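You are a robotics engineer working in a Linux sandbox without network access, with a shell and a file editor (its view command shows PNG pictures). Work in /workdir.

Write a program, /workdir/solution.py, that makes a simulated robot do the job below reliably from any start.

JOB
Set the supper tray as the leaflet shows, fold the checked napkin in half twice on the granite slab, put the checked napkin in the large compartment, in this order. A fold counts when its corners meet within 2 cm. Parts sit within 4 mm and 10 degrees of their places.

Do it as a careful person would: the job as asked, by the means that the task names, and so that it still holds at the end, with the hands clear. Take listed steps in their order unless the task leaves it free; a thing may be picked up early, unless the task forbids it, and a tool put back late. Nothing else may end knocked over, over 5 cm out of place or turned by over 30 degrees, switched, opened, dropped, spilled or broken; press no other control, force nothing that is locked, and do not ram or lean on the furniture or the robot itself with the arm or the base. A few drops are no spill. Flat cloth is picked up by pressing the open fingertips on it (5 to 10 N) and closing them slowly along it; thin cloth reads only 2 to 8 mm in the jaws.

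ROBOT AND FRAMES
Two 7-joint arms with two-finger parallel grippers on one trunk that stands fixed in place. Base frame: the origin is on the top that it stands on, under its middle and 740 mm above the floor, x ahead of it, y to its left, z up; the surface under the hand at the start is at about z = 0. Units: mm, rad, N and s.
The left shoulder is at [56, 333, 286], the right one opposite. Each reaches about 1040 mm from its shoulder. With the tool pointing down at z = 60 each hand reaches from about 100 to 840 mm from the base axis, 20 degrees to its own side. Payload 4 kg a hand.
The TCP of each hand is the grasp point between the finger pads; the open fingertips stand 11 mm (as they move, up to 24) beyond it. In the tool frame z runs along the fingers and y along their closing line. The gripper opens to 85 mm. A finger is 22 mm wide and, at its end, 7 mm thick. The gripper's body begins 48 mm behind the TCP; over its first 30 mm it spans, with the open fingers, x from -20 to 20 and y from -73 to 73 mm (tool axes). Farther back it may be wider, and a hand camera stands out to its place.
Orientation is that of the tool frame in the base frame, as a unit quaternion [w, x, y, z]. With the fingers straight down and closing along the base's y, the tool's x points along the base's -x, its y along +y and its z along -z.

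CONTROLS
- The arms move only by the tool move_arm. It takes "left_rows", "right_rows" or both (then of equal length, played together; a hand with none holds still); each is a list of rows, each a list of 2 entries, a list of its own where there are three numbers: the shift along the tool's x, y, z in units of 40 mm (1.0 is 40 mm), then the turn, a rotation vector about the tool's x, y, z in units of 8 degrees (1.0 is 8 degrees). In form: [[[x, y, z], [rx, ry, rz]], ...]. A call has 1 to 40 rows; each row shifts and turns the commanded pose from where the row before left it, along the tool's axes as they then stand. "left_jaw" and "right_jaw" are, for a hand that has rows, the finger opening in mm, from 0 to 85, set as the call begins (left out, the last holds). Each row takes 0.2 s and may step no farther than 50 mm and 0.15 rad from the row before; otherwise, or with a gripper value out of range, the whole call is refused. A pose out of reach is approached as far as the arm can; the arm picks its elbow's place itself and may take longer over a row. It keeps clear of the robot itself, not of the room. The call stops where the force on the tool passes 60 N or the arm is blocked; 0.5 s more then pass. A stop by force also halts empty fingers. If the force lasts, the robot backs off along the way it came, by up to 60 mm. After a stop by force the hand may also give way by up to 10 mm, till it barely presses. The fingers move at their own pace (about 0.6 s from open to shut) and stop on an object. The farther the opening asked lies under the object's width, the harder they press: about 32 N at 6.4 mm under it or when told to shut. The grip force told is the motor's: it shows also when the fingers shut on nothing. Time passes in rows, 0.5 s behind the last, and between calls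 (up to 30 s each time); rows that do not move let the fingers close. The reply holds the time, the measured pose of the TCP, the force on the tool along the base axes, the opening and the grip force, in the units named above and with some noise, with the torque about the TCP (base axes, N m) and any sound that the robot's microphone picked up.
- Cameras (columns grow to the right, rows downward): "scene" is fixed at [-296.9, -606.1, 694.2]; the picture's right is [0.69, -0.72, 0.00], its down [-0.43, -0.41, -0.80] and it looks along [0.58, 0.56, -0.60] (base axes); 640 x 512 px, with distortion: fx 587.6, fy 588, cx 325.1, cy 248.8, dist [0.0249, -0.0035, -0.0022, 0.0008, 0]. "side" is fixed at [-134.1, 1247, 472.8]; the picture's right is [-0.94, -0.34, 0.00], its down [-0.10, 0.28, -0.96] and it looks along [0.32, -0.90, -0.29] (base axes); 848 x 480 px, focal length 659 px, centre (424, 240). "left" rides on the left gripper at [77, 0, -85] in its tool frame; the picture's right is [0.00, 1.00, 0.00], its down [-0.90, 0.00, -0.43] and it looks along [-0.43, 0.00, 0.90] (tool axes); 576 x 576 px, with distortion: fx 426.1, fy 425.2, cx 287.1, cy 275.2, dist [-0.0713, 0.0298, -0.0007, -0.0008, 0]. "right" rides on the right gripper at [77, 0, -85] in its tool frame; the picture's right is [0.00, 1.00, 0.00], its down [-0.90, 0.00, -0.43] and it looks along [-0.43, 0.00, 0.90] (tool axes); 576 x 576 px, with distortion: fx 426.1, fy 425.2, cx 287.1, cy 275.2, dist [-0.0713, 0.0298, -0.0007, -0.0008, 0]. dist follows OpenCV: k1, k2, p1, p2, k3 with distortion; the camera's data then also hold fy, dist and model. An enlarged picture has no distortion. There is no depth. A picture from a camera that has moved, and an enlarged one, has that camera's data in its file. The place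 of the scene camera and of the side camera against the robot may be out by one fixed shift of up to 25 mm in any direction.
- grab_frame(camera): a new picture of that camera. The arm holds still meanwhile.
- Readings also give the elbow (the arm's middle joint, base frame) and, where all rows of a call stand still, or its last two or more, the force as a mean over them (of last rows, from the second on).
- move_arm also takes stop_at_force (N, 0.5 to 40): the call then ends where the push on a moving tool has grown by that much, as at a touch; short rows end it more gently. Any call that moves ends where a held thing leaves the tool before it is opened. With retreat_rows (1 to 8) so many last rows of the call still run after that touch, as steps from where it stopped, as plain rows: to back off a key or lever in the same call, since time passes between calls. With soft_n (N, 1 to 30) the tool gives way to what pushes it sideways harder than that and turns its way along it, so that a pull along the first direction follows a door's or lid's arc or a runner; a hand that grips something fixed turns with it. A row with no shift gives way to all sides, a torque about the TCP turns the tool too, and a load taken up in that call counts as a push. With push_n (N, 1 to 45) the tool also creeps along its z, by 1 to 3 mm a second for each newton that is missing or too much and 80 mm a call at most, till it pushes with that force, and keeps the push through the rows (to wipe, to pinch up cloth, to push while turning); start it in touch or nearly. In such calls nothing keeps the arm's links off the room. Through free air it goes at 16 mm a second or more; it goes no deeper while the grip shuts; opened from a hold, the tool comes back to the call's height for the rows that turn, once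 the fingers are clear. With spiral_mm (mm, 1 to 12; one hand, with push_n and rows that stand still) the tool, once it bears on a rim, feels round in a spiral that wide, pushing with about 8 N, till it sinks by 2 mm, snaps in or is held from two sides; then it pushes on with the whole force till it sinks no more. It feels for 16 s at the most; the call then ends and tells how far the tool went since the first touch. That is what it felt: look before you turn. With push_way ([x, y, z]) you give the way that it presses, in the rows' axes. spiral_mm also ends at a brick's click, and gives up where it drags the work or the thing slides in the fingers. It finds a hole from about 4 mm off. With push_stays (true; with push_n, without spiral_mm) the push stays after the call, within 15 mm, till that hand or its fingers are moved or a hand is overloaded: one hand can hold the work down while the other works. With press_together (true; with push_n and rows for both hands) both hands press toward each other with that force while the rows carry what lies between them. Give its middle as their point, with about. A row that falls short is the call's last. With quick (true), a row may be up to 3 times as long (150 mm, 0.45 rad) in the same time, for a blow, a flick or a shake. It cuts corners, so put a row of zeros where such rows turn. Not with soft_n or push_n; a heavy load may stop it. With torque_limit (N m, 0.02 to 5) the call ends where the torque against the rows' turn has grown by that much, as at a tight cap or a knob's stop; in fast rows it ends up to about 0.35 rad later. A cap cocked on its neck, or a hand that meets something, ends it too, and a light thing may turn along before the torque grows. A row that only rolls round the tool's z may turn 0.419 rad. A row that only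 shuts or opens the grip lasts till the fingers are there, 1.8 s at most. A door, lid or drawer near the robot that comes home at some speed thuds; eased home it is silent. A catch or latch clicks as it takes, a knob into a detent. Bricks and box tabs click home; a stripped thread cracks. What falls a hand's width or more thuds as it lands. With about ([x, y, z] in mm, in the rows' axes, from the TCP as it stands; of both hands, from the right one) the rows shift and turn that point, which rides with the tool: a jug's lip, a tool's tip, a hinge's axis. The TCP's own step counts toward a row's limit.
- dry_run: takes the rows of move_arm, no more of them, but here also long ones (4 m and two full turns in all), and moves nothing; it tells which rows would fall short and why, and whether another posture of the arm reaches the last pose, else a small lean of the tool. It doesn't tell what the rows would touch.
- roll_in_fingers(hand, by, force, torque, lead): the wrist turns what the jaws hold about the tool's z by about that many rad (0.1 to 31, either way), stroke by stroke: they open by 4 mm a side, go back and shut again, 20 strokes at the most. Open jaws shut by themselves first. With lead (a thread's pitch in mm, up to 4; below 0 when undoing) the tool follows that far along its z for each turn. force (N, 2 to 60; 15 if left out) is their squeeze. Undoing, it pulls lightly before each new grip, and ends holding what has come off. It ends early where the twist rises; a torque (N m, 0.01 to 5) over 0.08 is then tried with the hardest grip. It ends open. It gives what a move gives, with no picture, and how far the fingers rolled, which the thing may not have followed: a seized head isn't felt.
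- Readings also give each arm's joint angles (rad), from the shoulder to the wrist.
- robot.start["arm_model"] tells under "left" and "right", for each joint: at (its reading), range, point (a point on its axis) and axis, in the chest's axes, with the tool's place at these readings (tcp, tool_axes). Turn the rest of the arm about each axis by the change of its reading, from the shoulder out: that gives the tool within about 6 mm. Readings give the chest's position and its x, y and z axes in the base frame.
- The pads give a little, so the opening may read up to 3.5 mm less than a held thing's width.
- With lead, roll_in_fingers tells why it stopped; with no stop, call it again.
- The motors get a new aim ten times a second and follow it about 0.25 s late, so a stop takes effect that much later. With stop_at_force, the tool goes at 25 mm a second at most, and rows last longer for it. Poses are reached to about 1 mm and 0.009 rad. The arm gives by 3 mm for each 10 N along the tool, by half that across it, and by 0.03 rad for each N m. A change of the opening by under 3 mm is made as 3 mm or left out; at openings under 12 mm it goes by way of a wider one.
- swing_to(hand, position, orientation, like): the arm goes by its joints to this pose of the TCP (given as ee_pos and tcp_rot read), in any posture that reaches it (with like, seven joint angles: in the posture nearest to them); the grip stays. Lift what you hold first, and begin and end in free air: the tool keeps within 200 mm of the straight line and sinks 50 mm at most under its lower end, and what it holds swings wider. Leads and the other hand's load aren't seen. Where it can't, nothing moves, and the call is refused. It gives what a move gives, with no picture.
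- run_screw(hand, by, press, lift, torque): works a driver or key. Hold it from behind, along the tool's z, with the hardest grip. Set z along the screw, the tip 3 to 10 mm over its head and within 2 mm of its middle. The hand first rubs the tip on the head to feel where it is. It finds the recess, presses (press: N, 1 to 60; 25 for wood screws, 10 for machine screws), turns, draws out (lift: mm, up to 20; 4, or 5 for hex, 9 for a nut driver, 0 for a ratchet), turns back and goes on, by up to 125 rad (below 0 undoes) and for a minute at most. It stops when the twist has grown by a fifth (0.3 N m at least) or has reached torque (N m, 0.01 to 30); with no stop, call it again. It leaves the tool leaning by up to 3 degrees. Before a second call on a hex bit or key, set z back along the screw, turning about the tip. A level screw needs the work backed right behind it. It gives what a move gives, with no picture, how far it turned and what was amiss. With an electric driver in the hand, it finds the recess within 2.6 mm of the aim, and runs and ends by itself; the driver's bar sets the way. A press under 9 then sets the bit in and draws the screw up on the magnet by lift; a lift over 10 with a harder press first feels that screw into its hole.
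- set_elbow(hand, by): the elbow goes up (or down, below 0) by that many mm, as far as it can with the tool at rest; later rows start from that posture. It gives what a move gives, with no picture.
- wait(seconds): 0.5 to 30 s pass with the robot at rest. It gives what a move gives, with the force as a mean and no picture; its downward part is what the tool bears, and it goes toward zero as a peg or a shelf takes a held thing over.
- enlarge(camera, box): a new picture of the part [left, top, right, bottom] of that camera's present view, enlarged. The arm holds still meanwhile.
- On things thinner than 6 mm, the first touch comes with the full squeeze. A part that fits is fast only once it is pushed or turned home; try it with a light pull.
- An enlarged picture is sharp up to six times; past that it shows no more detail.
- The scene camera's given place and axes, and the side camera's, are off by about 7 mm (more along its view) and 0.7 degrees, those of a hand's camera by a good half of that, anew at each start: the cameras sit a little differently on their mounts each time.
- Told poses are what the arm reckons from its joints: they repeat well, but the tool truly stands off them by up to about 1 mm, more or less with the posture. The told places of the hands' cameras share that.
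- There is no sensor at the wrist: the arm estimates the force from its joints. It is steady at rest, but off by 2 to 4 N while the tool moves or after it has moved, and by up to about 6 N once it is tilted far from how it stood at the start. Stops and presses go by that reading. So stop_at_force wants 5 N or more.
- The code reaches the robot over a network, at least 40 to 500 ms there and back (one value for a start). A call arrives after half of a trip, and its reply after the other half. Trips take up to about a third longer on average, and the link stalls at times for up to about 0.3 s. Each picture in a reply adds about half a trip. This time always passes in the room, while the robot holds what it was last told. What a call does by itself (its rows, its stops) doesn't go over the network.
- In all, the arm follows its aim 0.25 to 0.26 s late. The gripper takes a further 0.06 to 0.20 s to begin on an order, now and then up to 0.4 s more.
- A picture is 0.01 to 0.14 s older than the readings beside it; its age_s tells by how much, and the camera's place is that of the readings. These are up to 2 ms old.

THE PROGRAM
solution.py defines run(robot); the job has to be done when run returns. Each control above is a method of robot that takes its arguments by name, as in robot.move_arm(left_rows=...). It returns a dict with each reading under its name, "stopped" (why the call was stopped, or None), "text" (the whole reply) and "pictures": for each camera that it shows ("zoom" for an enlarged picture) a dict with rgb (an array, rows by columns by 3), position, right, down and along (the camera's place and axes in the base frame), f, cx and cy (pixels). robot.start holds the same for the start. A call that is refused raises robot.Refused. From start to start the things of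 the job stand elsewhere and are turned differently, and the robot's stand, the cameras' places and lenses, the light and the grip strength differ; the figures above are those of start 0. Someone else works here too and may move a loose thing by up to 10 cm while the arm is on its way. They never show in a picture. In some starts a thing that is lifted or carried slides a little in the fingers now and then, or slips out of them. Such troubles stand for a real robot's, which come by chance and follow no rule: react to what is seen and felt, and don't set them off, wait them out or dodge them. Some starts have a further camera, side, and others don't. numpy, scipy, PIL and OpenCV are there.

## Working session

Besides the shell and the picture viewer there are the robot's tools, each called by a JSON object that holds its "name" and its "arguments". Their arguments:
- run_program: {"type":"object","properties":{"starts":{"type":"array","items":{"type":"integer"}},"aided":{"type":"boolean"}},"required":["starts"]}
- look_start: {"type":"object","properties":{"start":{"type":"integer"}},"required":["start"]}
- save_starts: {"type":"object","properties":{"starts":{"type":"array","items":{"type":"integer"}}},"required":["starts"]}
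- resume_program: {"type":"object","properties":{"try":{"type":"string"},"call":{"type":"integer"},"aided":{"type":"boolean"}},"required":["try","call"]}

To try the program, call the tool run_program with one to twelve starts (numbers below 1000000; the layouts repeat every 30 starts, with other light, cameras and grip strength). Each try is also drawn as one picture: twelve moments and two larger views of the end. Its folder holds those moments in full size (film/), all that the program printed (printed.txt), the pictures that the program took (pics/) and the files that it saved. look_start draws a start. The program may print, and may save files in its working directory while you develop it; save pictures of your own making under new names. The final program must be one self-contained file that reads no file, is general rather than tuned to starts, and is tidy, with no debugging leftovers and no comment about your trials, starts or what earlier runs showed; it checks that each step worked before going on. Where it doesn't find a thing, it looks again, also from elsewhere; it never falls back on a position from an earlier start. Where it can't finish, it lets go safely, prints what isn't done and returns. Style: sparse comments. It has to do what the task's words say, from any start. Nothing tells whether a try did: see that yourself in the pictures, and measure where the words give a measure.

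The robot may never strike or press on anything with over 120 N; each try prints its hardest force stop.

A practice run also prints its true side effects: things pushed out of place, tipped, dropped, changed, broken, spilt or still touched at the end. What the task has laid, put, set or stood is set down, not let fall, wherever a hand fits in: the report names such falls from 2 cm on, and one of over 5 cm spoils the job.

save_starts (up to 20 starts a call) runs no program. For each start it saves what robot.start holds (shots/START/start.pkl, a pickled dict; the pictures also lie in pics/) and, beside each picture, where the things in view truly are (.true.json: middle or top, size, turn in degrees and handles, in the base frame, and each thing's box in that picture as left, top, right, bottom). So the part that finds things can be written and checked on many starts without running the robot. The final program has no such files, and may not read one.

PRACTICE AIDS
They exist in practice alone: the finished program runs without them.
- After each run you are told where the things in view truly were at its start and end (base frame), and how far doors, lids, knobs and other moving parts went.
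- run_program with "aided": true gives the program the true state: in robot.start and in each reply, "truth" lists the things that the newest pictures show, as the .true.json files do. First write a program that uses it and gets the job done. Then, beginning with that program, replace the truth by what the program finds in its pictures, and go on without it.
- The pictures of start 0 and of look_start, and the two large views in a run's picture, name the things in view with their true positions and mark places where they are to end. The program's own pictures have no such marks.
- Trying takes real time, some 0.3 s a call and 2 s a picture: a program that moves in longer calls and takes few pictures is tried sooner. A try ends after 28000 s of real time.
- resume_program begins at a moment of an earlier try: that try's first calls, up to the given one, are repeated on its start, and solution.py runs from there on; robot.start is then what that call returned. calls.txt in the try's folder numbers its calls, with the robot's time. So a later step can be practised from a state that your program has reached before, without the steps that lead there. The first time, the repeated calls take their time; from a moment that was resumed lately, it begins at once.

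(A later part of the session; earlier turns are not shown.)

```bash
cd /workdir && cat dev/w10.py && cat dev/g_napkin.py
```

```text
VARIANTS = [dict(inset=76, slant=0, pivot=0, rise=44, short=9, drift=0, lay=68), dict(inset=84, slant=0, pivot=0, rise=44, short=10, drift=0, lay=68),
            dict(inset=68, slant=14, pivot=20, rise=44, short=10, drift=0, lay=68)]
def run(robot):
    T = setup2(robot); N = Napkin(T); V = VARIANTS[(start_no() // 30) % len(VARIANTS)]; log('LOC variant', start_no() % 30, list(V.values()))
    try:
        N.survey(); side = -N.aside
        paths = partial(N.fold_paths, side, slant=32, pivot=77, rise=48, short=8, drift=1)
        N.carry(paths, side, inset=45, jut=10.5, press=35, jaw=24, gaps=(1.1, 1.95))
        N.level = CLOTH + 2; N.look(N.centre + 80 * N.inward); N.expect(0.5, 1)
        side = -N.aside
        N.swivel(side, 60)
        paths = partial(N.fold_paths, side, **{k: V[k] for k in 'slant pivot rise short drift'.split()})
        N.carry(paths, side, inset=V['inset'], jut=10.5, press=48, jaw=24, gaps=(1.75, 2.5))
        N.look(N.centre + 80 * N.inward, 380); N.expect(0.5, 0.5)
        T.find_tray(N.hand); N.swivel(N.inward, 80)
        N.carry(N.lay_paths, -side, inset=V['lay'], jut=12.5, press=48, jaw=40, gaps=(2.45, 4.2), step=16, spare=("tray",))
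        N.look(N.room.on_tray(COMPARTMENT), 330); N.expect(0.5, 0.5)
    except Trouble as e: log('LOC trouble', e)


def tips_at(point, facing, flip, tilt=0.0):
    """Shut fingertips at a point, closing along `facing`; with a tilt the wrist goes ahead that way."""
    r = turn(way(facing + 90), tilt) @ tool(facing + flip)
    return point - TIP * r[:, 2], r


def scoop(foot, inward, jut=10, flip=90, jaw=24, deep=4):
    """The way of a finger that slips under the jutting cloth and lifts it off the slab."""
    r = tips_at(foot, heading(inward), flip, -42)[1]
    cos, sin, _ = way(42)
    low, to_tcp = 7 * sin + 0.5, jaw / 2 * (cos * inward + sin * UP) - reach_of_tips(jaw) * r[:, 2]
    marks = (-jut - 9, 60), (-jut - 9, low), (-1, low), (0, low + 9.5), (deep, low + 9.5)
    return [(at(foot + far * inward, z) + to_tcp, r) for far, z in marks]


class Napkin:
    """Folds the napkin and lays it in the tray. Each time an edge is drawn over the same rim of the slab,
    so that a finger gets under all of its layers."""

    def __init__(self, table):
        self.table, self.room = table, table.room
        self.hand = self.view = self.outline = None
        self.rim = self.inward = self.aside = self.in_front = None
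        self.level = CLOTH

    @property
    def centre(self):
        return at(self.outline.centre, 0)

    def look(self, near, distance=470):
        self.table.use(self.hand)
        for turned, farther in ((0, 0), (45, 70), (0, 140)):
            with suppress(Trouble):
                yaws = self.room.tray[2] + turned + np.arange(0, 360, 90)
                self.view = self.hand.look_at(at(near, self.level), distance + farther, yaws)
                self.outline = see_napkin(self.view, at(near, self.level))
                if self.outline and self.outline.whole:
                    return
                near = self.outline.centre if self.outline else near
        raise Trouble("the napkin wasn't seen whole")

    def expect(self, *sides):
        """Checks the outline's size against these shares of the napkin's side."""
        size = np.sort(self.outline.size)
        if np.abs(size - NAPKIN * np.array(sides)).max() > 18:
            raise Trouble(f"the napkin doesn't lie as it should, it measures {size[0]:.0f} by {size[1]:.0f} mm")

    def corner(self, *ways):
        return at(max(self.outline.corners, key=lambda corner: corner @ sum(ways)), 0)

    def edge(self, near):
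        return at(self.outline.edge(near, self.inward), 0)

    def squared(self, direction):
        """The direction of the outline's sides that is nearest to this one."""
        return way(self.outline.yaw + 90 * np.round(wrap(heading(direction) - self.outline.yaw) / 90))

    def see_rim(self, reach):
        view = copy(self.view)
        view.free = view.free.copy()
        view.hide(self.outline.points)
        self.rim, self.inward = see_rim(view, self.rim, self.inward, reach) or (self.rim, self.inward)

    def survey(self):
        """Looks at the flat napkin and picks the rim: the outer one if the arm reaches it, else the front one."""
        self.hand = self.table.nearest(self.room.slab)[0]
        self.look(self.room.slab, 520)
        self.expect(1, 1)
        far, middle = (way(self.room.tray[2] + a) for a in (0, -90 if self.hand.side == "left" else 90))
        self.in_front = self.hand.chain.stretch(scoop(self.centre - SLAB * middle - 100 * far, middle)[1]) >= 0.6
        self.inward, self.aside = (far, middle) if self.in_front else (middle, far)
        self.rim = self.centre - SLAB * self.inward
        self.see_rim(32)

    def swivel(self, side, leeway):
        """Turns the cloth till that side of it faces the rim, and takes it to where the rim is reached best."""
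        inward, yaw, length = self.inward, self.outline.yaw, self.outline.size.max()

        def strain(spot):
            poses = (scoop(spot, inward)[1], tips_at(spot + 30 * inward, 0, 0),
                     tips_at(spot + 300 * inward, heading(inward), 0, 20))
            return max(map(self.hand.chain.stretch, poses)) + norm(spot - self.rim) / 1000

        goal = min((self.rim + by * self.aside for by in np.linspace(-leeway, leeway, 9)), key=strain)
        goal, spin = goal + (length / 2 + 15) * inward, wrap(heading(-inward) - heading(self.squared(side)))
        spins = [spin, spin - 360 * np.sign(spin)] if abs(spin) > 135 else [spin]
        self.hand.drag(at(self.centre, CLOTH), goal - self.centre, [way(yaw), way(yaw + 90)], spins)
        self.look(goal, 330 + length / 2.3)

    def draw_over(self, side, inset, want, press):
        """Draws the cloth till it juts over the rim `inset` from a corner; gives that spot of the rim and the jut."""
        for left in range(4, -1, -1):
            self.see_rim(6)
            inward = self.inward
            corner, other = self.corner(-inward, side), self.corner(-inward, -side)
            grip = self.edge(corner + inset * unit(other - corner))
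            jut, spin = (self.rim - grip) @ inward, wrap(heading(inward) - heading(self.squared(inward)))
            if abs(jut - want) < 2.2 and abs(spin) < 3.2 or not left:
                return grip + jut * inward, jut
            point = self.edge((corner + other) / 2) + press * inward
            shift = (self.rim - point - turn(UP, spin) @ (grip - point)) @ inward - want
            shift = (shift + np.sign(shift)) * inward
            self.hand.drag(at(point, CLOTH), shift, [np.cross(UP, inward)], [spin])
            self.look(self.centre + shift - 30 * inward, 520 if self.outline.size.min() > 0.7 * NAPKIN else 470)

    def carry(self, paths, side, inset, jut, press, jaw, gaps, step=25, spare=()):
        """Scoops up the edge and takes it along one of `paths`; the fingers' gap tells if all layers are in them."""
        hand = self.hand
        for tries, more in enumerate((0, 2, -2, 5, 0)):
            path = hand.reach(paths(*self.draw_over(side, inset, jut + more, press)), jaw, spare)
            hand.move(path[1:2], step=15, settle=1)
            hand.move(path[2:5], step=3)
            hand.stay(jaw=0)
            if gaps[0] < hand.gap < gaps[1] + (tries > 0):
                break
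            hand.stay(jaw=jaw)
            hand.move(path[3::-1], step=6)
            hand.drag(at(self.centre, CLOTH), 25 * self.inward, [np.cross(UP, self.inward)])
            self.look(self.centre, 520)
        else:
            raise Trouble("the napkin's edge couldn't be taken")
        stop = hand.move(path[5:], step=step)
        if stop and norm(hand.pose[0] - path[-1][0]) > 20:
            raise Trouble(f"the arm was stopped with the napkin: {stop}")
        hand.stay(jaw=22)
        p, r = hand.pose
        hand.move([(p + 8 * UP - 12 * r[:, 2], r), (p + 70 * UP - 25 * r[:, 2], r)], step=25)

    def fold_paths(self, side, foot, jut, slant, pivot, rise, short, drift):
        """Ways to turn the edge over. With a slant it is peeled off slantwise, so that its other corner comes along,
        and then swung square about a pivot on the crease. short and drift allow for the bend and for creep."""
        inward = self.inward
        start, target = self.corner(side, -inward), self.corner(side, inward)
        aside = unit(self.corner(-side, -inward) - start + self.corner(-side, inward) - target)
        sign = np.sign(np.cross(inward, aside)[2])
        ahead, slant = sign * np.cross(aside, UP), sign * slant
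        pivot = ((target + start - 2 * foot) @ ahead - short) / 2 * ahead + pivot * aside
        drift = ((target - start) @ aside + drift) * aside
        facing, skew = heading(ahead), wrap(heading(ahead) - heading(inward))
        normal = way(facing + slant)
        marks = [(28 * ahead, 0.6 * rise, 0.4 * slant, -22), (60 * way(facing + slant / 2), rise, 1.1 * slant, 5),
                 (pivot @ normal * normal, rise, 1.8 * slant, 30)]
        for done in np.linspace(0, 1, 7):
            normal = way(facing + slant * (1 - done))
            marks.append(((1.92 + 0.08 * done) * (pivot @ normal) * normal + done * drift, 15 if done else 25,
                          2 * (slant * (1 - done) + skew), min(38, 75 - 45 * done)))
        options = []
        for flip, lean in product((90, -90), (40, 34, 28, 22)):
            path, wanted = scoop(foot, inward, jut, flip), []
            for shift, height, yaw, tilt in marks:
                yaw += heading(inward)
                toward_leaflet = max(way(yaw - self.room.tray[2])[0], 0.1)
                tilt = min(tilt, lean / toward_leaflet)
                wanted.append(tips_at(at(foot + shift, self.level + height), yaw, flip, tilt))
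            wanted = subdivide(path[-1], wanted, 50, 0.25)
            eased = [self.hand.chain.eased(pose) for pose in wanted]
            cost = (40 - lean) / 30 + max(norm((a[1] - b[1])[:, 2]) for a, b in zip(wanted, eased))
            options.append((cost, path + eased))
        return options

    def lay_paths(self, foot, jut):
        """Ways to let the folded napkin hang plumb from its loose edges and trail it into the compartment."""
        chain, inward, box, options = self.hand.chain, self.inward, self.room.on_tray(COMPARTMENT), []
        offset = 0.45 * (foot - self.centre) @ np.cross(UP, -inward)
        for facing, flip, lean in product(self.room.tray[2] + np.array([90, 0, -90]), (90, -90), (28, 18, 8)):
            end = box + (67 - jut) * way(facing) + offset * way(facing + 90)
            lift = [chain.eased(tips_at(at(foot + far * inward, z), heading(-inward), flip, tilt))
                    for far, z, tilt in ((46, 60, 22), (72, 95, 8), (115, 145, 0), (135, 190, 0), (135, 255, 0))]
            land = [chain.eased(tips_at(at(end - far * way(facing), z), facing, flip, min(tilt, lean)))
                    for far, z, tilt in ((185, 255, 0), (185, 190, 0), (140, 146, 0), (100, 108, 0), (63, 72, 3),
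                                         (30, 40, 12), (9, 22, 22), (0, 14, 28))]
            if min(norm((p - chain.base)[:2]) for p, _ in subdivide(lift[-1], land, 40)) > 190:
                path = scoop(foot, inward, jut, -flip, 40, 20) + lift + land
                options.append((abs(wrap(facing - heading(-inward))) / 400 + (28 - lean) / 60, path))
        return options

    def first_fold(self):
        self.survey()
        side, (short, drift) = -self.aside, (9, -1) if self.in_front else (3, -7)
        paths = partial(self.fold_paths, side, slant=32, pivot=77, rise=48, short=short, drift=drift)
        self.carry(paths, side, inset=45, jut=10.5, press=35, jaw=24, gaps=(1.1, 1.95))
        self.level = CLOTH + 2
        self.look(self.centre + 80 * self.inward)
        self.expect(0.5, 1)

    def second_fold(self):
        side, (short, drift) = -self.aside, (2, -1.5) if self.in_front else (15, 1.5)
        self.swivel(side, 60)
        paths = partial(self.fold_paths, side, slant=0, pivot=0, rise=52, short=short, drift=drift)
        self.carry(paths, side, inset=68, jut=10.5, press=48, jaw=24, gaps=(1.75, 2.5))
        self.look(self.centre + 80 * self.inward, 380)
        self.expect(0.5, 0.5)

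    def put_away(self):
        self.table.find_tray(self.hand)
        self.swivel(self.inward, 80)
        self.carry(self.lay_paths, self.aside, inset=72, jut=12.5, press=48, jaw=40, gaps=(2.45, 4.2), step=16,
                   spare=("tray",))
        box = self.room.on_tray(COMPARTMENT)
        self.look(box, 330)
        self.expect(0.5, 0.5)
        if np.abs((self.outline.corners - box) @ turn(UP, self.room.tray[2]))[:, :2].max() > 108:
            raise Trouble("the napkin doesn't lie wholly in the compartment")
        if see_flap(self.view, self.outline) is not None:
            raise Trouble("a corner of the napkin has flipped back")
```

{"name": "run_program", "arguments": {"starts": [17643,17674,17705,17731,17766,17799,17847,17879,17906,17924,17956,17998], "aided": true}}

```text
start 17643: the program ran to its end; ended at 207 s after 82 calls; force stops 0; side effects: none; picture: runs/070_start17643/film.png
truly, at the start (base frame, mm): soup cup middle [98.0, -72.0, 34.0], turned -141.0 degrees; soup cup cover middle [260.0, -11.0, 17.0], turned -125.0 degrees; salt pot middle [429.0, 120.0, 27.0], turned 133.0 degrees; pepper pot middle [475.0, 150.0, 27.0], turned -144.0 degrees; relish dish middle [401.0, -43.0, 16.0], turned -117.0 degrees; beech soup spoon middle [228.0, 78.0, 7.0], turned -80.0 degrees; checked napkin middle [371.0, -594.0, 8.0], its own corners [[209.0, -422.0, 9.0], [202.0, -746.0, 9.0], [525.0, -759.0, 9.0], [532.0, -436.0, 9.0]], 100% lying open; granite slab top [371.0, -593.0, 8.0], turned -91.0 degrees; large compartment top [301.0, -192.0, 6.0], turned -91.0 degrees; supper tray middle [357.0, -223.0, 9.0], turned -91.0 degrees; leaflet middle [646.0, -178.0, 133.0], turned -91.0 degrees; empanada middle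 [422.0, 271.0, 23.0], turned -88.0 degrees; empanada middle [340.0, 272.0, 23.0], turned -97.0 degrees; walnut board middle [340.0, 272.0, 6.0], turned -91.0 degrees; empanada middle [258.0, 273.0, 23.0], turned -86.0 degrees
truly, at the end (base frame, mm): soup cup middle [98.0, -72.0, 34.0], turned -141.0 degrees; soup cup cover middle [260.0, -11.0, 17.0], turned -125.0 degrees; salt pot middle [429.0, 120.0, 27.0], turned 133.0 degrees; pepper pot middle [475.0, 150.0, 27.0], turned -144.0 degrees; relish dish middle [401.0, -43.0, 16.0], turned -117.0 degrees; beech soup spoon middle [228.0, 78.0, 7.0], turned -80.0 degrees; checked napkin middle [304.0, -193.0, 11.0], its own corners [[228.0, -277.0, 8.0], [233.0, -266.0, 8.0], [228.0, -269.0, 9.0], [231.0, -270.0, 7.0]], 28% lying open; granite slab top [371.0, -593.0, 8.0], turned -91.0 degrees; large compartment top [301.0, -192.0, 6.0], turned -91.0 degrees; supper tray middle [357.0, -223.0, 9.0], turned -91.0 degrees; leaflet middle [646.0, -178.0, 133.0], turned -91.0 degrees

start 17674: the program ran to its end; ended at 235 s after 82 calls; force stops 0; side effects: none; picture: runs/070_start17674/film.png
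truly, at the start (base frame, mm): soup cup middle [143.0, 6.0, 34.0], turned -72.0 degrees; soup cup cover middle [373.0, -22.0, 17.0], turned -105.0 degrees; salt pot middle [442.0, 121.0, 27.0], turned -176.0 degrees; pepper pot middle [480.0, 65.0, 27.0], turned 71.0 degrees; relish dish middle [505.0, 169.0, 16.0], turned 58.0 degrees; beech soup spoon middle [283.0, 100.0, 7.0], turned -77.0 degrees; checked napkin middle [371.0, -594.0, 8.0], its own corners [[209.0, -422.0, 9.0], [202.0, -746.0, 9.0], [525.0, -759.0, 9.0], [532.0, -436.0, 9.0]], 100% lying open; granite slab top [371.0, -593.0, 8.0], turned -91.0 degrees; large compartment top [301.0, -192.0, 6.0], turned -91.0 degrees; supper tray middle [357.0, -223.0, 9.0], turned -91.0 degrees; leaflet middle [646.0, -178.0, 133.0], turned -91.0 degrees; empanada middle [422.0, 271.0, 23.0], turned -88.0 degrees; empanada middle [340.0, 272.0, 23.0], turned -97.0 degrees; walnut board middle [340.0, 272.0, 6.0], turned -91.0 degrees; empanada middle [258.0, 273.0, 23.0], turned -86.0 degrees
truly, at the end (base frame, mm): soup cup middle [143.0, 6.0, 34.0], turned -72.0 degrees; soup cup cover middle [373.0, -22.0, 17.0], turned -105.0 degrees; salt pot middle [442.0, 121.0, 27.0], turned -176.0 degrees; pepper pot middle [480.0, 65.0, 27.0], turned 71.0 degrees; relish dish middle [505.0, 169.0, 16.0], turned 58.0 degrees; beech soup spoon middle [283.0, 100.0, 7.0], turned -77.0 degrees; checked napkin middle [303.0, -194.0, 11.0], its own corners [[223.0, -275.0, 8.0], [235.0, -269.0, 9.0], [230.0, -271.0, 9.0], [230.0, -269.0, 7.0]], 28% lying open; granite slab top [371.0, -593.0, 8.0], turned -91.0 degrees; large compartment top [301.0, -192.0, 6.0], turned -91.0 degrees; supper tray middle [357.0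, -223.0, 9.0], turned -91.0 degrees; leaflet middle [646.0, -178.0, 133.0], turned -91.0 degrees
truly, parts that move: white pizza box left back ear turns from 90 (shut) to 0 (open) degrees: 0 at the start, 0 to 0 on the way, 0 at the end

start 17705: the program ran to its end; ended at 224 s after 82 calls; force stops 0; side effects: none; picture: runs/070_start17705/film.png
truly, at the start (base frame, mm): soup cup cover middle [252.0, 16.0, 17.0], turned -70.0 degrees; salt pot middle [445.0, 111.0, 27.0], turned 111.0 degrees; pepper pot middle [484.0, 57.0, 27.0], turned -123.0 degrees; relish dish middle [511.0, 169.0, 16.0], turned 139.0 degrees; beech soup spoon middle [249.0, 84.0, 7.0], turned -122.0 degrees; checked napkin middle [371.0, -594.0, 8.0], its own corners [[209.0, -422.0, 9.0], [202.0, -746.0, 9.0], [525.0, -759.0, 9.0], [532.0, -436.0, 9.0]], 100% lying open; granite slab top [371.0, -593.0, 8.0], turned -91.0 degrees; large compartment top [301.0, -192.0, 6.0], turned -91.0 degrees; supper tray middle [357.0, -223.0, 9.0], turned -91.0 degrees; leaflet middle [646.0, -178.0, 133.0], turned -91.0 degrees; empanada middle [422.0, 271.0, 23.0], turned -88.0 degrees; empanada middle [340.0, 272.0, 23.0], turned -97.0 degrees
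truly, at the end (base frame, mm): soup cup middle [110.0, -59.0, 34.0], turned 23.0 degrees; soup cup cover middle [252.0, 16.0, 17.0], turned -70.0 degrees; salt pot middle [445.0, 111.0, 27.0], turned 111.0 degrees; pepper pot middle [484.0, 57.0, 27.0], turned -123.0 degrees; relish dish middle [511.0, 169.0, 16.0], turned 139.0 degrees; beech soup spoon middle [249.0, 84.0, 7.0], turned -122.0 degrees; checked napkin middle [301.0, -193.0, 13.0], its own corners [[226.0, -278.0, 8.0], [243.0, -272.0, 9.0], [239.0, -273.0, 9.0], [231.0, -271.0, 7.0]], 26% lying open; granite slab top [371.0, -593.0, 8.0], turned -91.0 degrees; large compartment top [301.0, -192.0, 6.0], turned -91.0 degrees; supper tray middle [357.0, -223.0, 9.0], turned -91.0 degrees; leaflet middle [646.0, -178.0, 133.0], turned -91.0 degrees; white pizza box left back ear middle [241.0, 707.0, 2.0], turned to 0.0 degrees (shut 90.0, open 0.0)
truly, parts that move: white pizza box left back ear turns from 90 (shut) to 0 (open) degrees: 0 at the start, 0 to 0 on the way, 0 at the end

start 17731: the program ran to its end; ended at 220 s after 86 calls; force stops 0; side effects: none; picture: runs/070_start17731/film.png
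truly, at the start (base frame, mm): soup cup middle [119.0, -215.0, 34.0], turned -61.0 degrees; soup cup cover middle [304.0, -238.0, 17.0], turned -103.0 degrees; salt pot middle [503.0, -54.0, 27.0], turned 155.0 degrees; pepper pot middle [505.0, -152.0, 27.0], turned -71.0 degrees; relish dish middle [434.0, -202.0, 16.0], turned -82.0 degrees; beech soup spoon middle [233.0, -122.0, 7.0], turned -121.0 degrees; checked napkin middle [371.0, -806.0, 8.0], its own corners [[209.0, -634.0, 9.0], [202.0, -958.0, 9.0], [525.0, -972.0, 9.0], [532.0, -648.0, 9.0]], 100% lying open; granite slab top [371.0, -806.0, 8.0], turned -91.0 degrees; large compartment top [301.0, -404.0, 6.0], turned -91.0 degrees; supper tray middle [357.0, -435.0, 9.0], turned -91.0 degrees; empanada middle [422.0, 59.0, 23.0], turned -88.0 degrees; leaflet middle [646.0, -390.0, 133.0], turned -91.0 degrees; empanada middle [340.0, 60.0, 23.0], turned -97.0 degrees; walnut board middle [340.0, 60.0, 6.0], turned -91.0 degrees; empanada middle [258.0, 61.0, 23.0], turned -86.0 degrees
truly, at the end (base frame, mm): soup cup middle [119.0, -215.0, 34.0], turned -61.0 degrees; soup cup cover middle [304.0, -238.0, 17.0], turned -103.0 degrees; salt pot middle [503.0, -54.0, 27.0], turned 155.0 degrees; pepper pot middle [505.0, -152.0, 27.0], turned -71.0 degrees; relish dish middle [434.0, -202.0, 16.0], turned -82.0 degrees; beech soup spoon middle [233.0, -122.0, 7.0], turned -121.0 degrees; checked napkin middle [305.0, -410.0, 10.0], its own corners [[222.0, -489.0, 8.0], [228.0, -479.0, 9.0], [227.0, -482.0, 10.0], [229.0, -481.0, 7.0]], 27% lying open; granite slab top [371.0, -806.0, 8.0], turned -91.0 degrees; large compartment top [301.0, -404.0, 6.0], turned -91.0 degrees; supper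 tray middle [357.0, -435.0, 9.0], turned -91.0 degrees; leaflet middle [646.0, -390.0, 133.0], turned -91.0 degrees
truly, parts that move: white pizza box lid flap turns from 90 (shut) to 0 (open) degrees: 0 at the start, 0 to 0 on the way, 0 at the end; white pizza box left lid wing turns from 90 (shut) to 0 (open) degrees: 0 at the start, 0 to 0 on the way, 0 at the end; white pizza box lid turns from 90 (shut) to 0 (open) degrees: 0 at the start, 0 to 0 on the way, 0 at the end; white pizza box right lid wing turns from 90 (shut) to 0 (open) degrees: 0 at the start, 0 to 0 on the way, 0 at the end; white pizza box back wall turns from 90 (shut) to 0 (open) degrees: -0 at the start, -0 to -0 on the way, -0 at the end

start 17766: the program ran to its end; ended at 223 s after 79 calls; force stops 0; side effects: none; picture: runs/070_start17766/film.png
truly, at the start (base frame, mm): soup cup middle [106.0, -219.0, 34.0], turned -32.0 degrees; soup cup cover middle [248.0, -190.0, 17.0], turned -114.0 degrees; salt pot middle [501.0, -48.0, 27.0], turned 130.0 degrees; pepper pot middle [455.0, -117.0, 27.0], turned -36.0 degrees; relish dish middle [396.0, -270.0, 16.0], turned -95.0 degrees; beech soup spoon middle [216.0, -116.0, 7.0], turned -87.0 degrees; checked napkin middle [371.0, -806.0, 8.0], its own corners [[209.0, -634.0, 9.0], [202.0, -958.0, 9.0], [525.0, -972.0, 9.0], [532.0, -648.0, 9.0]], 100% lying open; granite slab top [371.0, -806.0, 8.0], turned -91.0 degrees; large compartment top [301.0, -404.0, 6.0], turned -91.0 degrees; empanada middle [422.0, 59.0, 23.0], turned -88.0 degrees; empanada middle [340.0, 60.0, 23.0], turned -97.0 degrees; walnut board middle [340.0, 60.0, 6.0], turned -91.0 degrees; empanada middle [258.0, 61.0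, 23.0], turned -86.0 degrees; leaflet middle [646.0, -390.0, 133.0], turned -91.0 degrees; supper tray middle [357.0, -435.0, 9.0], turned -91.0 degrees; white pizza box inner wall middle [352.0, 198.0, 2.0], turned to 0.0 degrees (shut 90.0, open 0.0)
truly, at the end (base frame, mm): soup cup middle [106.0, -219.0, 34.0], turned -32.0 degrees; soup cup cover middle [248.0, -190.0, 17.0], turned -114.0 degrees; salt pot middle [501.0, -48.0, 27.0], turned 130.0 degrees; pepper pot middle [455.0, -117.0, 27.0], turned -36.0 degrees; relish dish middle [396.0, -270.0, 16.0], turned -95.0 degrees; beech soup spoon middle [216.0, -116.0, 7.0], turned -87.0 degrees; checked napkin middle [307.0, -408.0, 10.0], its own corners [[223.0, -487.0, 7.0], [231.0, -481.0, 9.0], [230.0, -480.0, 9.0], [229.0, -477.0, 7.0]], 28% lying open; granite slab top [371.0, -806.0, 8.0], turned -91.0 degrees; large compartment top [301.0, -404.0, 6.0], turned -91.0 degrees; supper tray middle [357.0, -435.0, 9.0], turned -91.0 degrees; leaflet middle [646.0, -390.0, 133.0], turned -91.0 degrees
truly, parts that move: white pizza box inner wall turns from 90 (shut) to 0 (open) degrees: 0 at the start, 0 to 0 on the way, 0 at the end

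start 17799: the program ran to its end; ended at 197 s after 81 calls; force stops 0; side effects: none; picture: runs/070_start17799/film.png
truly, at the start (base frame, mm): soup cup middle [107.0, -208.0, 34.0], turned 19.0 degrees; soup cup cover middle [346.0, -248.0, 17.0], turned -91.0 degrees; salt pot middle [568.0, -109.0, 27.0], turned 78.0 degrees; pepper pot middle [482.0, -127.0, 27.0], turned -70.0 degrees; relish dish middle [422.0, -176.0, 16.0], turned -74.0 degrees; beech soup spoon middle [200.0, -110.0, 7.0], turned 21.0 degrees; checked napkin middle [371.0, -806.0, 8.0], its own corners [[209.0, -634.0, 9.0], [202.0, -958.0, 9.0], [525.0, -972.0, 9.0], [532.0, -648.0, 9.0]], 100% lying open; granite slab top [371.0, -806.0, 8.0], turned -91.0 degrees; large compartment top [301.0, -404.0, 6.0], turned -91.0 degrees; empanada middle [422.0, 59.0, 23.0], turned -88.0 degrees; empanada middle [340.0, 60.0, 23.0], turned -97.0 degrees; supper tray middle [357.0, -435.0, 9.0], turned -91.0 degrees; walnut board middle [340.0, 60.0, 6.0], turned -91.0 degrees; empanada middle [258.0, 61.0, 23.0], turned -86.0 degrees; leaflet middle [650.0, -391.0, 133.0], turned -91.0 degrees; white pizza box inner wall middle [352.0, 198.0, 2.0], turned to 0.0 degrees (shut 90.0, open 0.0)
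truly, at the end (base frame, mm): soup cup middle [107.0, -208.0, 34.0], turned 19.0 degrees; soup cup cover middle [346.0, -248.0, 17.0], turned -91.0 degrees; salt pot middle [568.0, -109.0, 27.0], turned 78.0 degrees; pepper pot middle [482.0, -127.0, 27.0], turned -70.0 degrees; relish dish middle [422.0, -176.0, 16.0], turned -74.0 degrees; beech soup spoon middle [200.0, -110.0, 7.0], turned 21.0 degrees; checked napkin middle [306.0, -409.0, 10.0], its own corners [[224.0, -488.0, 8.0], [240.0, -491.0, 8.0], [236.0, -486.0, 9.0], [236.0, -483.0, 7.0]], 28% lying open; granite slab top [371.0, -806.0, 8.0], turned -91.0 degrees; large compartment top [301.0, -404.0, 6.0], turned -91.0 degrees; supper tray middle [357.0, -435.0, 9.0], turned -91.0 degrees; leaflet middle [650.0, -391.0, 133.0], turned -91.0 degrees
truly, parts that move: white pizza box inner wall turns from 90 (shut) to 0 (open) degrees: 0 at the start, 0 to 0 on the way, 0 at the end; white pizza box lid flap turns from 90 (shut) to 0 (open) degrees: 0 at the start, 0 to 0 on the way, 0 at the end; white pizza box left lid wing turns from 90 (shut) to 0 (open) degrees: 0 at the start, 0 to 0 on the way, 0 at the end; white pizza box lid turns from 90 (shut) to 0 (open) degrees: 0 at the start, 0 to 0 on the way, 0 at the end; white pizza box back wall turns from 90 (shut) to 0 (open) degrees: -0 at the start, -0 to -0 on the way, -0 at the end; white pizza box left back ear turns from 90 (shut) to 0 (open) degrees: 0 at the start, 0 to 0 on the way, 0 at the end

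start 17847: the program ran to its end; ended at 211 s after 82 calls; force stops 0; side effects: none; picture: runs/070_start17847/film.png
truly, at the start (base frame, mm): soup cup middle [150.0, -48.0, 34.0], turned -126.0 degrees; soup cup cover middle [281.0, 2.0, 17.0], turned -60.0 degrees; salt pot middle [512.0, 68.0, 27.0], turned 145.0 degrees; pepper pot middle [445.0, 127.0, 27.0], turned -72.0 degrees; relish dish middle [443.0, -9.0, 16.0], turned -88.0 degrees; beech soup spoon middle [268.0, 99.0, 7.0], turned -68.0 degrees; checked napkin middle [371.0, -594.0, 8.0], its own corners [[209.0, -422.0, 9.0], [202.0, -746.0, 9.0], [525.0, -759.0, 9.0], [532.0, -436.0, 9.0]], 100% lying open; granite slab top [371.0, -593.0, 8.0], turned -91.0 degrees; large compartment top [301.0, -192.0, 6.0], turned -91.0 degrees; supper tray middle [357.0, -223.0, 9.0], turned -91.0 degrees; leaflet middle [646.0, -178.0, 133.0], turned -91.0 degrees; empanada middle [422.0, 271.0, 23.0], turned -88.0 degrees; empanada middle [340.0, 272.0, 23.0], turned -97.0 degrees
truly, at the end (base frame, mm): soup cup middle [150.0, -48.0, 34.0], turned -126.0 degrees; soup cup cover middle [281.0, 2.0, 17.0], turned -60.0 degrees; salt pot middle [512.0, 68.0, 27.0], turned 145.0 degrees; pepper pot middle [445.0, 127.0, 27.0], turned -72.0 degrees; relish dish middle [443.0, -9.0, 16.0], turned -88.0 degrees; beech soup spoon middle [268.0, 99.0, 7.0], turned -68.0 degrees; checked napkin middle [306.0, -197.0, 11.0], its own corners [[227.0, -280.0, 8.0], [234.0, -270.0, 9.0], [232.0, -272.0, 9.0], [233.0, -272.0, 7.0]], 27% lying open; granite slab top [371.0, -593.0, 8.0], turned -91.0 degrees; large compartment top [301.0, -192.0, 6.0], turned -91.0 degrees; supper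 tray middle [357.0, -223.0, 9.0], turned -91.0 degrees; leaflet middle [646.0, -178.0, 133.0], turned -91.0 degrees
truly, parts that move: white pizza box left back ear turns from 90 (shut) to 0 (open) degrees: 0 at the start, 0 to 0 on the way, 0 at the end

start 17879: the program ran to its end; ended at 229 s after 82 calls; force stops 0; side effects: none; picture: runs/070_start17879/film.png
truly, at the start (base frame, mm): soup cup middle [127.0, -50.0, 34.0], turned 131.0 degrees; soup cup cover middle [329.0, -22.0, 17.0], turned -113.0 degrees; salt pot middle [476.0, 150.0, 27.0], turned -15.0 degrees; pepper pot middle [515.0, 68.0, 27.0], turned -171.0 degrees; relish dish middle [463.0, 7.0, 16.0], turned -72.0 degrees; beech soup spoon middle [155.0, 129.0, 7.0], turned 31.0 degrees; checked napkin middle [371.0, -594.0, 8.0], its own corners [[209.0, -422.0, 9.0], [202.0, -746.0, 9.0], [525.0, -759.0, 9.0], [532.0, -436.0, 9.0]], 100% lying open; granite slab top [371.0, -593.0, 8.0], turned -91.0 degrees; large compartment top [301.0, -192.0, 6.0], turned -91.0 degrees; leaflet middle [646.0, -178.0, 133.0], turned -91.0 degrees; supper tray middle [357.0, -223.0, 9.0], turned -91.0 degrees
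truly, at the end (base frame, mm): soup cup middle [127.0, -50.0, 34.0], turned 131.0 degrees; soup cup cover middle [329.0, -22.0, 17.0], turned -113.0 degrees; salt pot middle [476.0, 150.0, 27.0], turned -15.0 degrees; pepper pot middle [515.0, 68.0, 27.0], turned -171.0 degrees; relish dish middle [463.0, 7.0, 16.0], turned -72.0 degrees; beech soup spoon middle [155.0, 129.0, 7.0], turned 31.0 degrees; checked napkin middle [304.0, -197.0, 10.0], its own corners [[222.0, -280.0, 7.0], [230.0, -270.0, 8.0], [230.0, -270.0, 9.0], [228.0, -268.0, 7.0]], 28% lying open; granite slab top [371.0, -593.0, 8.0], turned -91.0 degrees; large compartment top [301.0, -192.0, 6.0], turned -91.0 degrees; supper tray middle [357.0, -223.0, 9.0], turned -91.0 degrees; leaflet middle [646.0, -178.0, 133.0], turned -91.0 degrees
truly, parts that move: white pizza box front wall turns from 90 (shut) to 0 (open) degrees: -0 at the start, -0 to -0 on the way, -0 at the end; white pizza box wall top turns from 90 (shut) to 0 (open) degrees: -0 at the start, -0 to -0 on the way, -0 at the end

start 17906: the program ran to its end; ended at 227 s after 89 calls; force stops 0; side effects: none; picture: runs/070_start17906/film.png
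truly, at the start (base frame, mm): soup cup middle [155.0, -86.0, 34.0], turned -70.0 degrees; soup cup cover middle [416.0, -2.0, 17.0], turned -118.0 degrees; salt pot middle [424.0, 116.0, 27.0], turned -150.0 degrees; pepper pot middle [484.0, 66.0, 27.0], turned -64.0 degrees; relish dish middle [564.0, 147.0, 16.0], turned -78.0 degrees; beech soup spoon middle [161.0, 123.0, 7.0], turned 74.0 degrees; checked napkin middle [371.0, -594.0, 8.0], its own corners [[209.0, -422.0, 9.0], [202.0, -746.0, 9.0], [525.0, -759.0, 9.0], [532.0, -436.0, 9.0]], 100% lying open; granite slab top [371.0, -593.0, 8.0], turned -91.0 degrees; large compartment top [301.0, -192.0, 6.0], turned -91.0 degrees; supper tray middle [357.0, -223.0, 9.0], turned -91.0 degrees; leaflet middle [646.0, -178.0, 133.0], turned -91.0 degrees; empanada middle [422.0, 271.0, 23.0], turned -88.0 degrees; empanada middle [340.0, 272.0, 23.0], turned -97.0 degrees; walnut board middle [340.0, 272.0, 6.0], turned -91.0 degrees; empanada middle [258.0, 273.0, 23.0], turned -86.0 degrees
truly, at the end (base frame, mm): soup cup middle [155.0, -86.0, 34.0], turned -70.0 degrees; soup cup cover middle [416.0, -2.0, 17.0], turned -118.0 degrees; salt pot middle [424.0, 116.0, 27.0], turned -150.0 degrees; pepper pot middle [484.0, 66.0, 27.0], turned -64.0 degrees; relish dish middle [564.0, 147.0, 16.0], turned -78.0 degrees; beech soup spoon middle [161.0, 123.0, 7.0], turned 74.0 degrees; checked napkin middle [306.0, -195.0, 10.0], its own corners [[216.0, -280.0, 7.0], [239.0, -275.0, 9.0], [248.0, -273.0, 10.0], [236.0, -271.0, 7.0]], 29% lying open; granite slab top [371.0, -593.0, 8.0], turned -91.0 degrees; large compartment top [301.0, -192.0, 6.0], turned -91.0 degrees; supper tray middle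 [357.0, -223.0, 9.0], turned -91.0 degrees; leaflet middle [646.0, -178.0, 133.0], turned -91.0 degrees; white pizza box left back ear middle [241.0, 707.0, 2.0], turned to 0.0 degrees (shut 90.0, open 0.0)
truly, parts that move: white pizza box left back ear turns from 90 (shut) to 0 (open) degrees: 0 at the start, 0 to 0 on the way, 0 at the end

start 17924: the program ran to its end; ended at 195 s after 79 calls; force stops 0; side effects: none; picture: runs/070_start17924/film.png
truly, at the start (base frame, mm): soup cup middle [97.0, -179.0, 34.0], turned -37.0 degrees; soup cup cover middle [307.0, -244.0, 17.0], turned -122.0 degrees; salt pot middle [528.0, -63.0, 27.0], turned 163.0 degrees; pepper pot middle [450.0, -117.0, 27.0], turned -31.0 degrees; relish dish middle [458.0, -218.0, 16.0], turned -88.0 degrees; beech soup spoon middle [292.0, -150.0, 7.0], turned -113.0 degrees; checked napkin middle [371.0, -806.0, 8.0], its own corners [[209.0, -634.0, 9.0], [202.0, -958.0, 9.0], [525.0, -972.0, 9.0], [532.0, -648.0, 9.0]], 100% lying open; granite slab top [371.0, -806.0, 8.0], turned -91.0 degrees; large compartment top [301.0, -404.0, 6.0], turned -91.0 degrees; leaflet middle [646.0, -390.0, 133.0], turned -91.0 degrees; supper tray middle [357.0, -435.0, 9.0], turned -91.0 degrees; empanada middle [422.0, 59.0, 23.0], turned -88.0 degrees; empanada middle [340.0, 60.0, 23.0], turned -97.0 degrees; walnut board middle [340.0, 60.0, 6.0], turned -91.0 degrees; empanada middle [258.0, 61.0, 23.0], turned -86.0 degrees
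truly, at the end (base frame, mm): soup cup middle [97.0, -179.0, 34.0], turned -37.0 degrees; soup cup cover middle [307.0, -244.0, 17.0], turned -122.0 degrees; salt pot middle [528.0, -63.0, 27.0], turned 163.0 degrees; pepper pot middle [450.0, -117.0, 27.0], turned -31.0 degrees; relish dish middle [458.0, -218.0, 16.0], turned -88.0 degrees; beech soup spoon middle [292.0, -150.0, 7.0], turned -113.0 degrees; checked napkin middle [302.0, -406.0, 12.0], its own corners [[226.0, -488.0, 8.0], [235.0, -481.0, 9.0], [233.0, -484.0, 9.0], [233.0, -482.0, 7.0]], 26% lying open; granite slab top [371.0, -806.0, 8.0], turned -91.0 degrees; large compartment top [301.0, -404.0, 6.0], turned -91.0 degrees; supper tray middle [357.0, -435.0, 9.0], turned -91.0 degrees; leaflet middle [646.0, -390.0, 133.0], turned -91.0 degrees

start 17956: the program ran to its end; ended at 203 s after 79 calls; force stops 0; side effects: none; picture: runs/070_start17956/film.png
truly, at the start (base frame, mm): soup cup middle [97.0, -202.0, 34.0], turned 72.0 degrees; soup cup cover middle [323.0, -232.0, 17.0], turned -104.0 degrees; salt pot middle [460.0, -61.0, 27.0], turned 78.0 degrees; pepper pot middle [474.0, -133.0, 27.0], turned -166.0 degrees; relish dish middle [448.0, -217.0, 16.0], turned -80.0 degrees; beech soup spoon middle [227.0, -91.0, 7.0], turned -148.0 degrees; checked napkin middle [371.0, -806.0, 8.0], its own corners [[209.0, -634.0, 9.0], [202.0, -958.0, 9.0], [525.0, -972.0, 9.0], [532.0, -648.0, 9.0]], 100% lying open; granite slab top [371.0, -806.0, 8.0], turned -91.0 degrees; large compartment top [301.0, -404.0, 6.0], turned -91.0 degrees; leaflet middle [646.0, -390.0, 133.0], turned -91.0 degrees; supper tray middle [357.0, -435.0, 9.0], turned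 -91.0 degrees; empanada middle [422.0, 59.0, 23.0], turned -88.0 degrees; empanada middle [340.0, 60.0, 23.0], turned -97.0 degrees; walnut board middle [340.0, 60.0, 6.0], turned -91.0 degrees; white pizza box right front ear middle [468.0, 249.0, 2.0], turned to -0.0 degrees (shut 90.0, open 0.0); white pizza box inner wall middle [352.0, 198.0, 2.0], turned to 0.0 degrees (shut 90.0, open 0.0)
truly, at the end (base frame, mm): soup cup middle [97.0, -202.0, 34.0], turned 72.0 degrees; soup cup cover middle [323.0, -232.0, 17.0], turned -104.0 degrees; salt pot middle [460.0, -61.0, 27.0], turned 78.0 degrees; pepper pot middle [474.0, -133.0, 27.0], turned -166.0 degrees; relish dish middle [448.0, -217.0, 16.0], turned -80.0 degrees; beech soup spoon middle [227.0, -91.0, 7.0], turned -148.0 degrees; checked napkin middle [306.0, -407.0, 11.0], its own corners [[224.0, -487.0, 7.0], [229.0, -480.0, 8.0], [225.0, -477.0, 8.0], [237.0, -478.0, 7.0]], 27% lying open; granite slab top [371.0, -806.0, 8.0], turned -91.0 degrees; large compartment top [301.0, -404.0, 6.0], turned -91.0 degrees; supper tray middle [357.0, -435.0, 9.0], turned -91.0 degrees; leaflet middle [646.0, -390.0, 133.0], turned -91.0 degrees
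truly, parts that move: white pizza box right front ear turns from 90 (shut) to 0 (open) degrees: -0 at the start, -0 to -0 on the way, -0 at the end; white pizza box inner wall turns from 90 (shut) to 0 (open) degrees: 0 at the start, 0 to 0 on the way, 0 at the end; white pizza box lid flap turns from 90 (shut) to 0 (open) degrees: 0 at the start, 0 to 0 on the way, 0 at the end; white pizza box lid turns from 90 (shut) to 0 (open) degrees: 0 at the start, 0 to 0 on the way, 0 at the end; white pizza box right lid wing turns from 90 (shut) to 0 (open) degrees: 0 at the start, 0 to 0 on the way, 0 at the end; white pizza box back wall turns from 90 (shut) to 0 (open) degrees: -0 at the start, -0 to -0 on the way, -0 at the end

start 17998: the program ran to its end; ended at 193 s after 81 calls; force stops 0; side effects: none; picture: runs/070_start17998/film.png
truly, at the start (base frame, mm): soup cup middle [113.0, -175.0, 34.0], turned 51.0 degrees; soup cup cover middle [316.0, -242.0, 17.0], turned -103.0 degrees; salt pot middle [465.0, -84.0, 27.0], turned 67.0 degrees; pepper pot middle [591.0, -55.0, 27.0], turned -56.0 degrees; relish dish middle [516.0, -141.0, 16.0], turned -36.0 degrees; beech soup spoon middle [335.0, -143.0, 7.0], turned -98.0 degrees; checked napkin middle [371.0, -806.0, 8.0], its own corners [[209.0, -634.0, 9.0], [202.0, -958.0, 9.0], [525.0, -972.0, 9.0], [532.0, -648.0, 9.0]], 100% lying open; granite slab top [371.0, -806.0, 8.0], turned -91.0 degrees; large compartment top [301.0, -404.0, 6.0], turned -91.0 degrees; empanada middle [422.0, 59.0, 23.0], turned -88.0 degrees; empanada middle [340.0, 60.0, 23.0], turned -97.0 degrees; walnut board middle [340.0, 60.0, 6.0], turned -91.0 degrees; empanada middle [258.0,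 61.0, 23.0], turned -86.0 degrees; white pizza box inner wall middle [352.0, 198.0, 2.0], turned to 0.0 degrees (shut 90.0, open 0.0); white pizza box wall top middle [352.0, 225.0, 2.0], turned to -0.0 degrees (shut 90.0, open 0.0); supper tray middle [357.0, -435.0, 9.0], turned -91.0 degrees
truly, at the end (base frame, mm): soup cup middle [113.0, -175.0, 34.0], turned 51.0 degrees; soup cup cover middle [316.0, -242.0, 17.0], turned -103.0 degrees; salt pot middle [465.0, -84.0, 27.0], turned 67.0 degrees; pepper pot middle [591.0, -55.0, 27.0], turned -56.0 degrees; relish dish middle [516.0, -141.0, 16.0], turned -36.0 degrees; beech soup spoon middle [335.0, -143.0, 7.0], turned -98.0 degrees; checked napkin middle [309.0, -409.0, 11.0], its own corners [[222.0, -488.0, 8.0], [238.0, -485.0, 8.0], [238.0, -484.0, 9.0], [236.0, -481.0, 7.0]], 28% lying open; granite slab top [371.0, -806.0, 8.0], turned -91.0 degrees; large compartment top [301.0, -404.0, 6.0], turned -91.0 degrees; supper tray middle [357.0, -435.0, 9.0], turned -91.0 degrees; leaflet middle [646.0, -390.0, 133.0], turned -91.0 degrees
truly, parts that move: white pizza box inner wall turns from 90 (shut) to 0 (open) degrees: 0 at the start, 0 to 0 on the way, 0 at the end; white pizza box wall top turns from 90 (shut) to 0 (open) degrees: -0 at the start, -0 to -0 on the way, -0 at the end
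```

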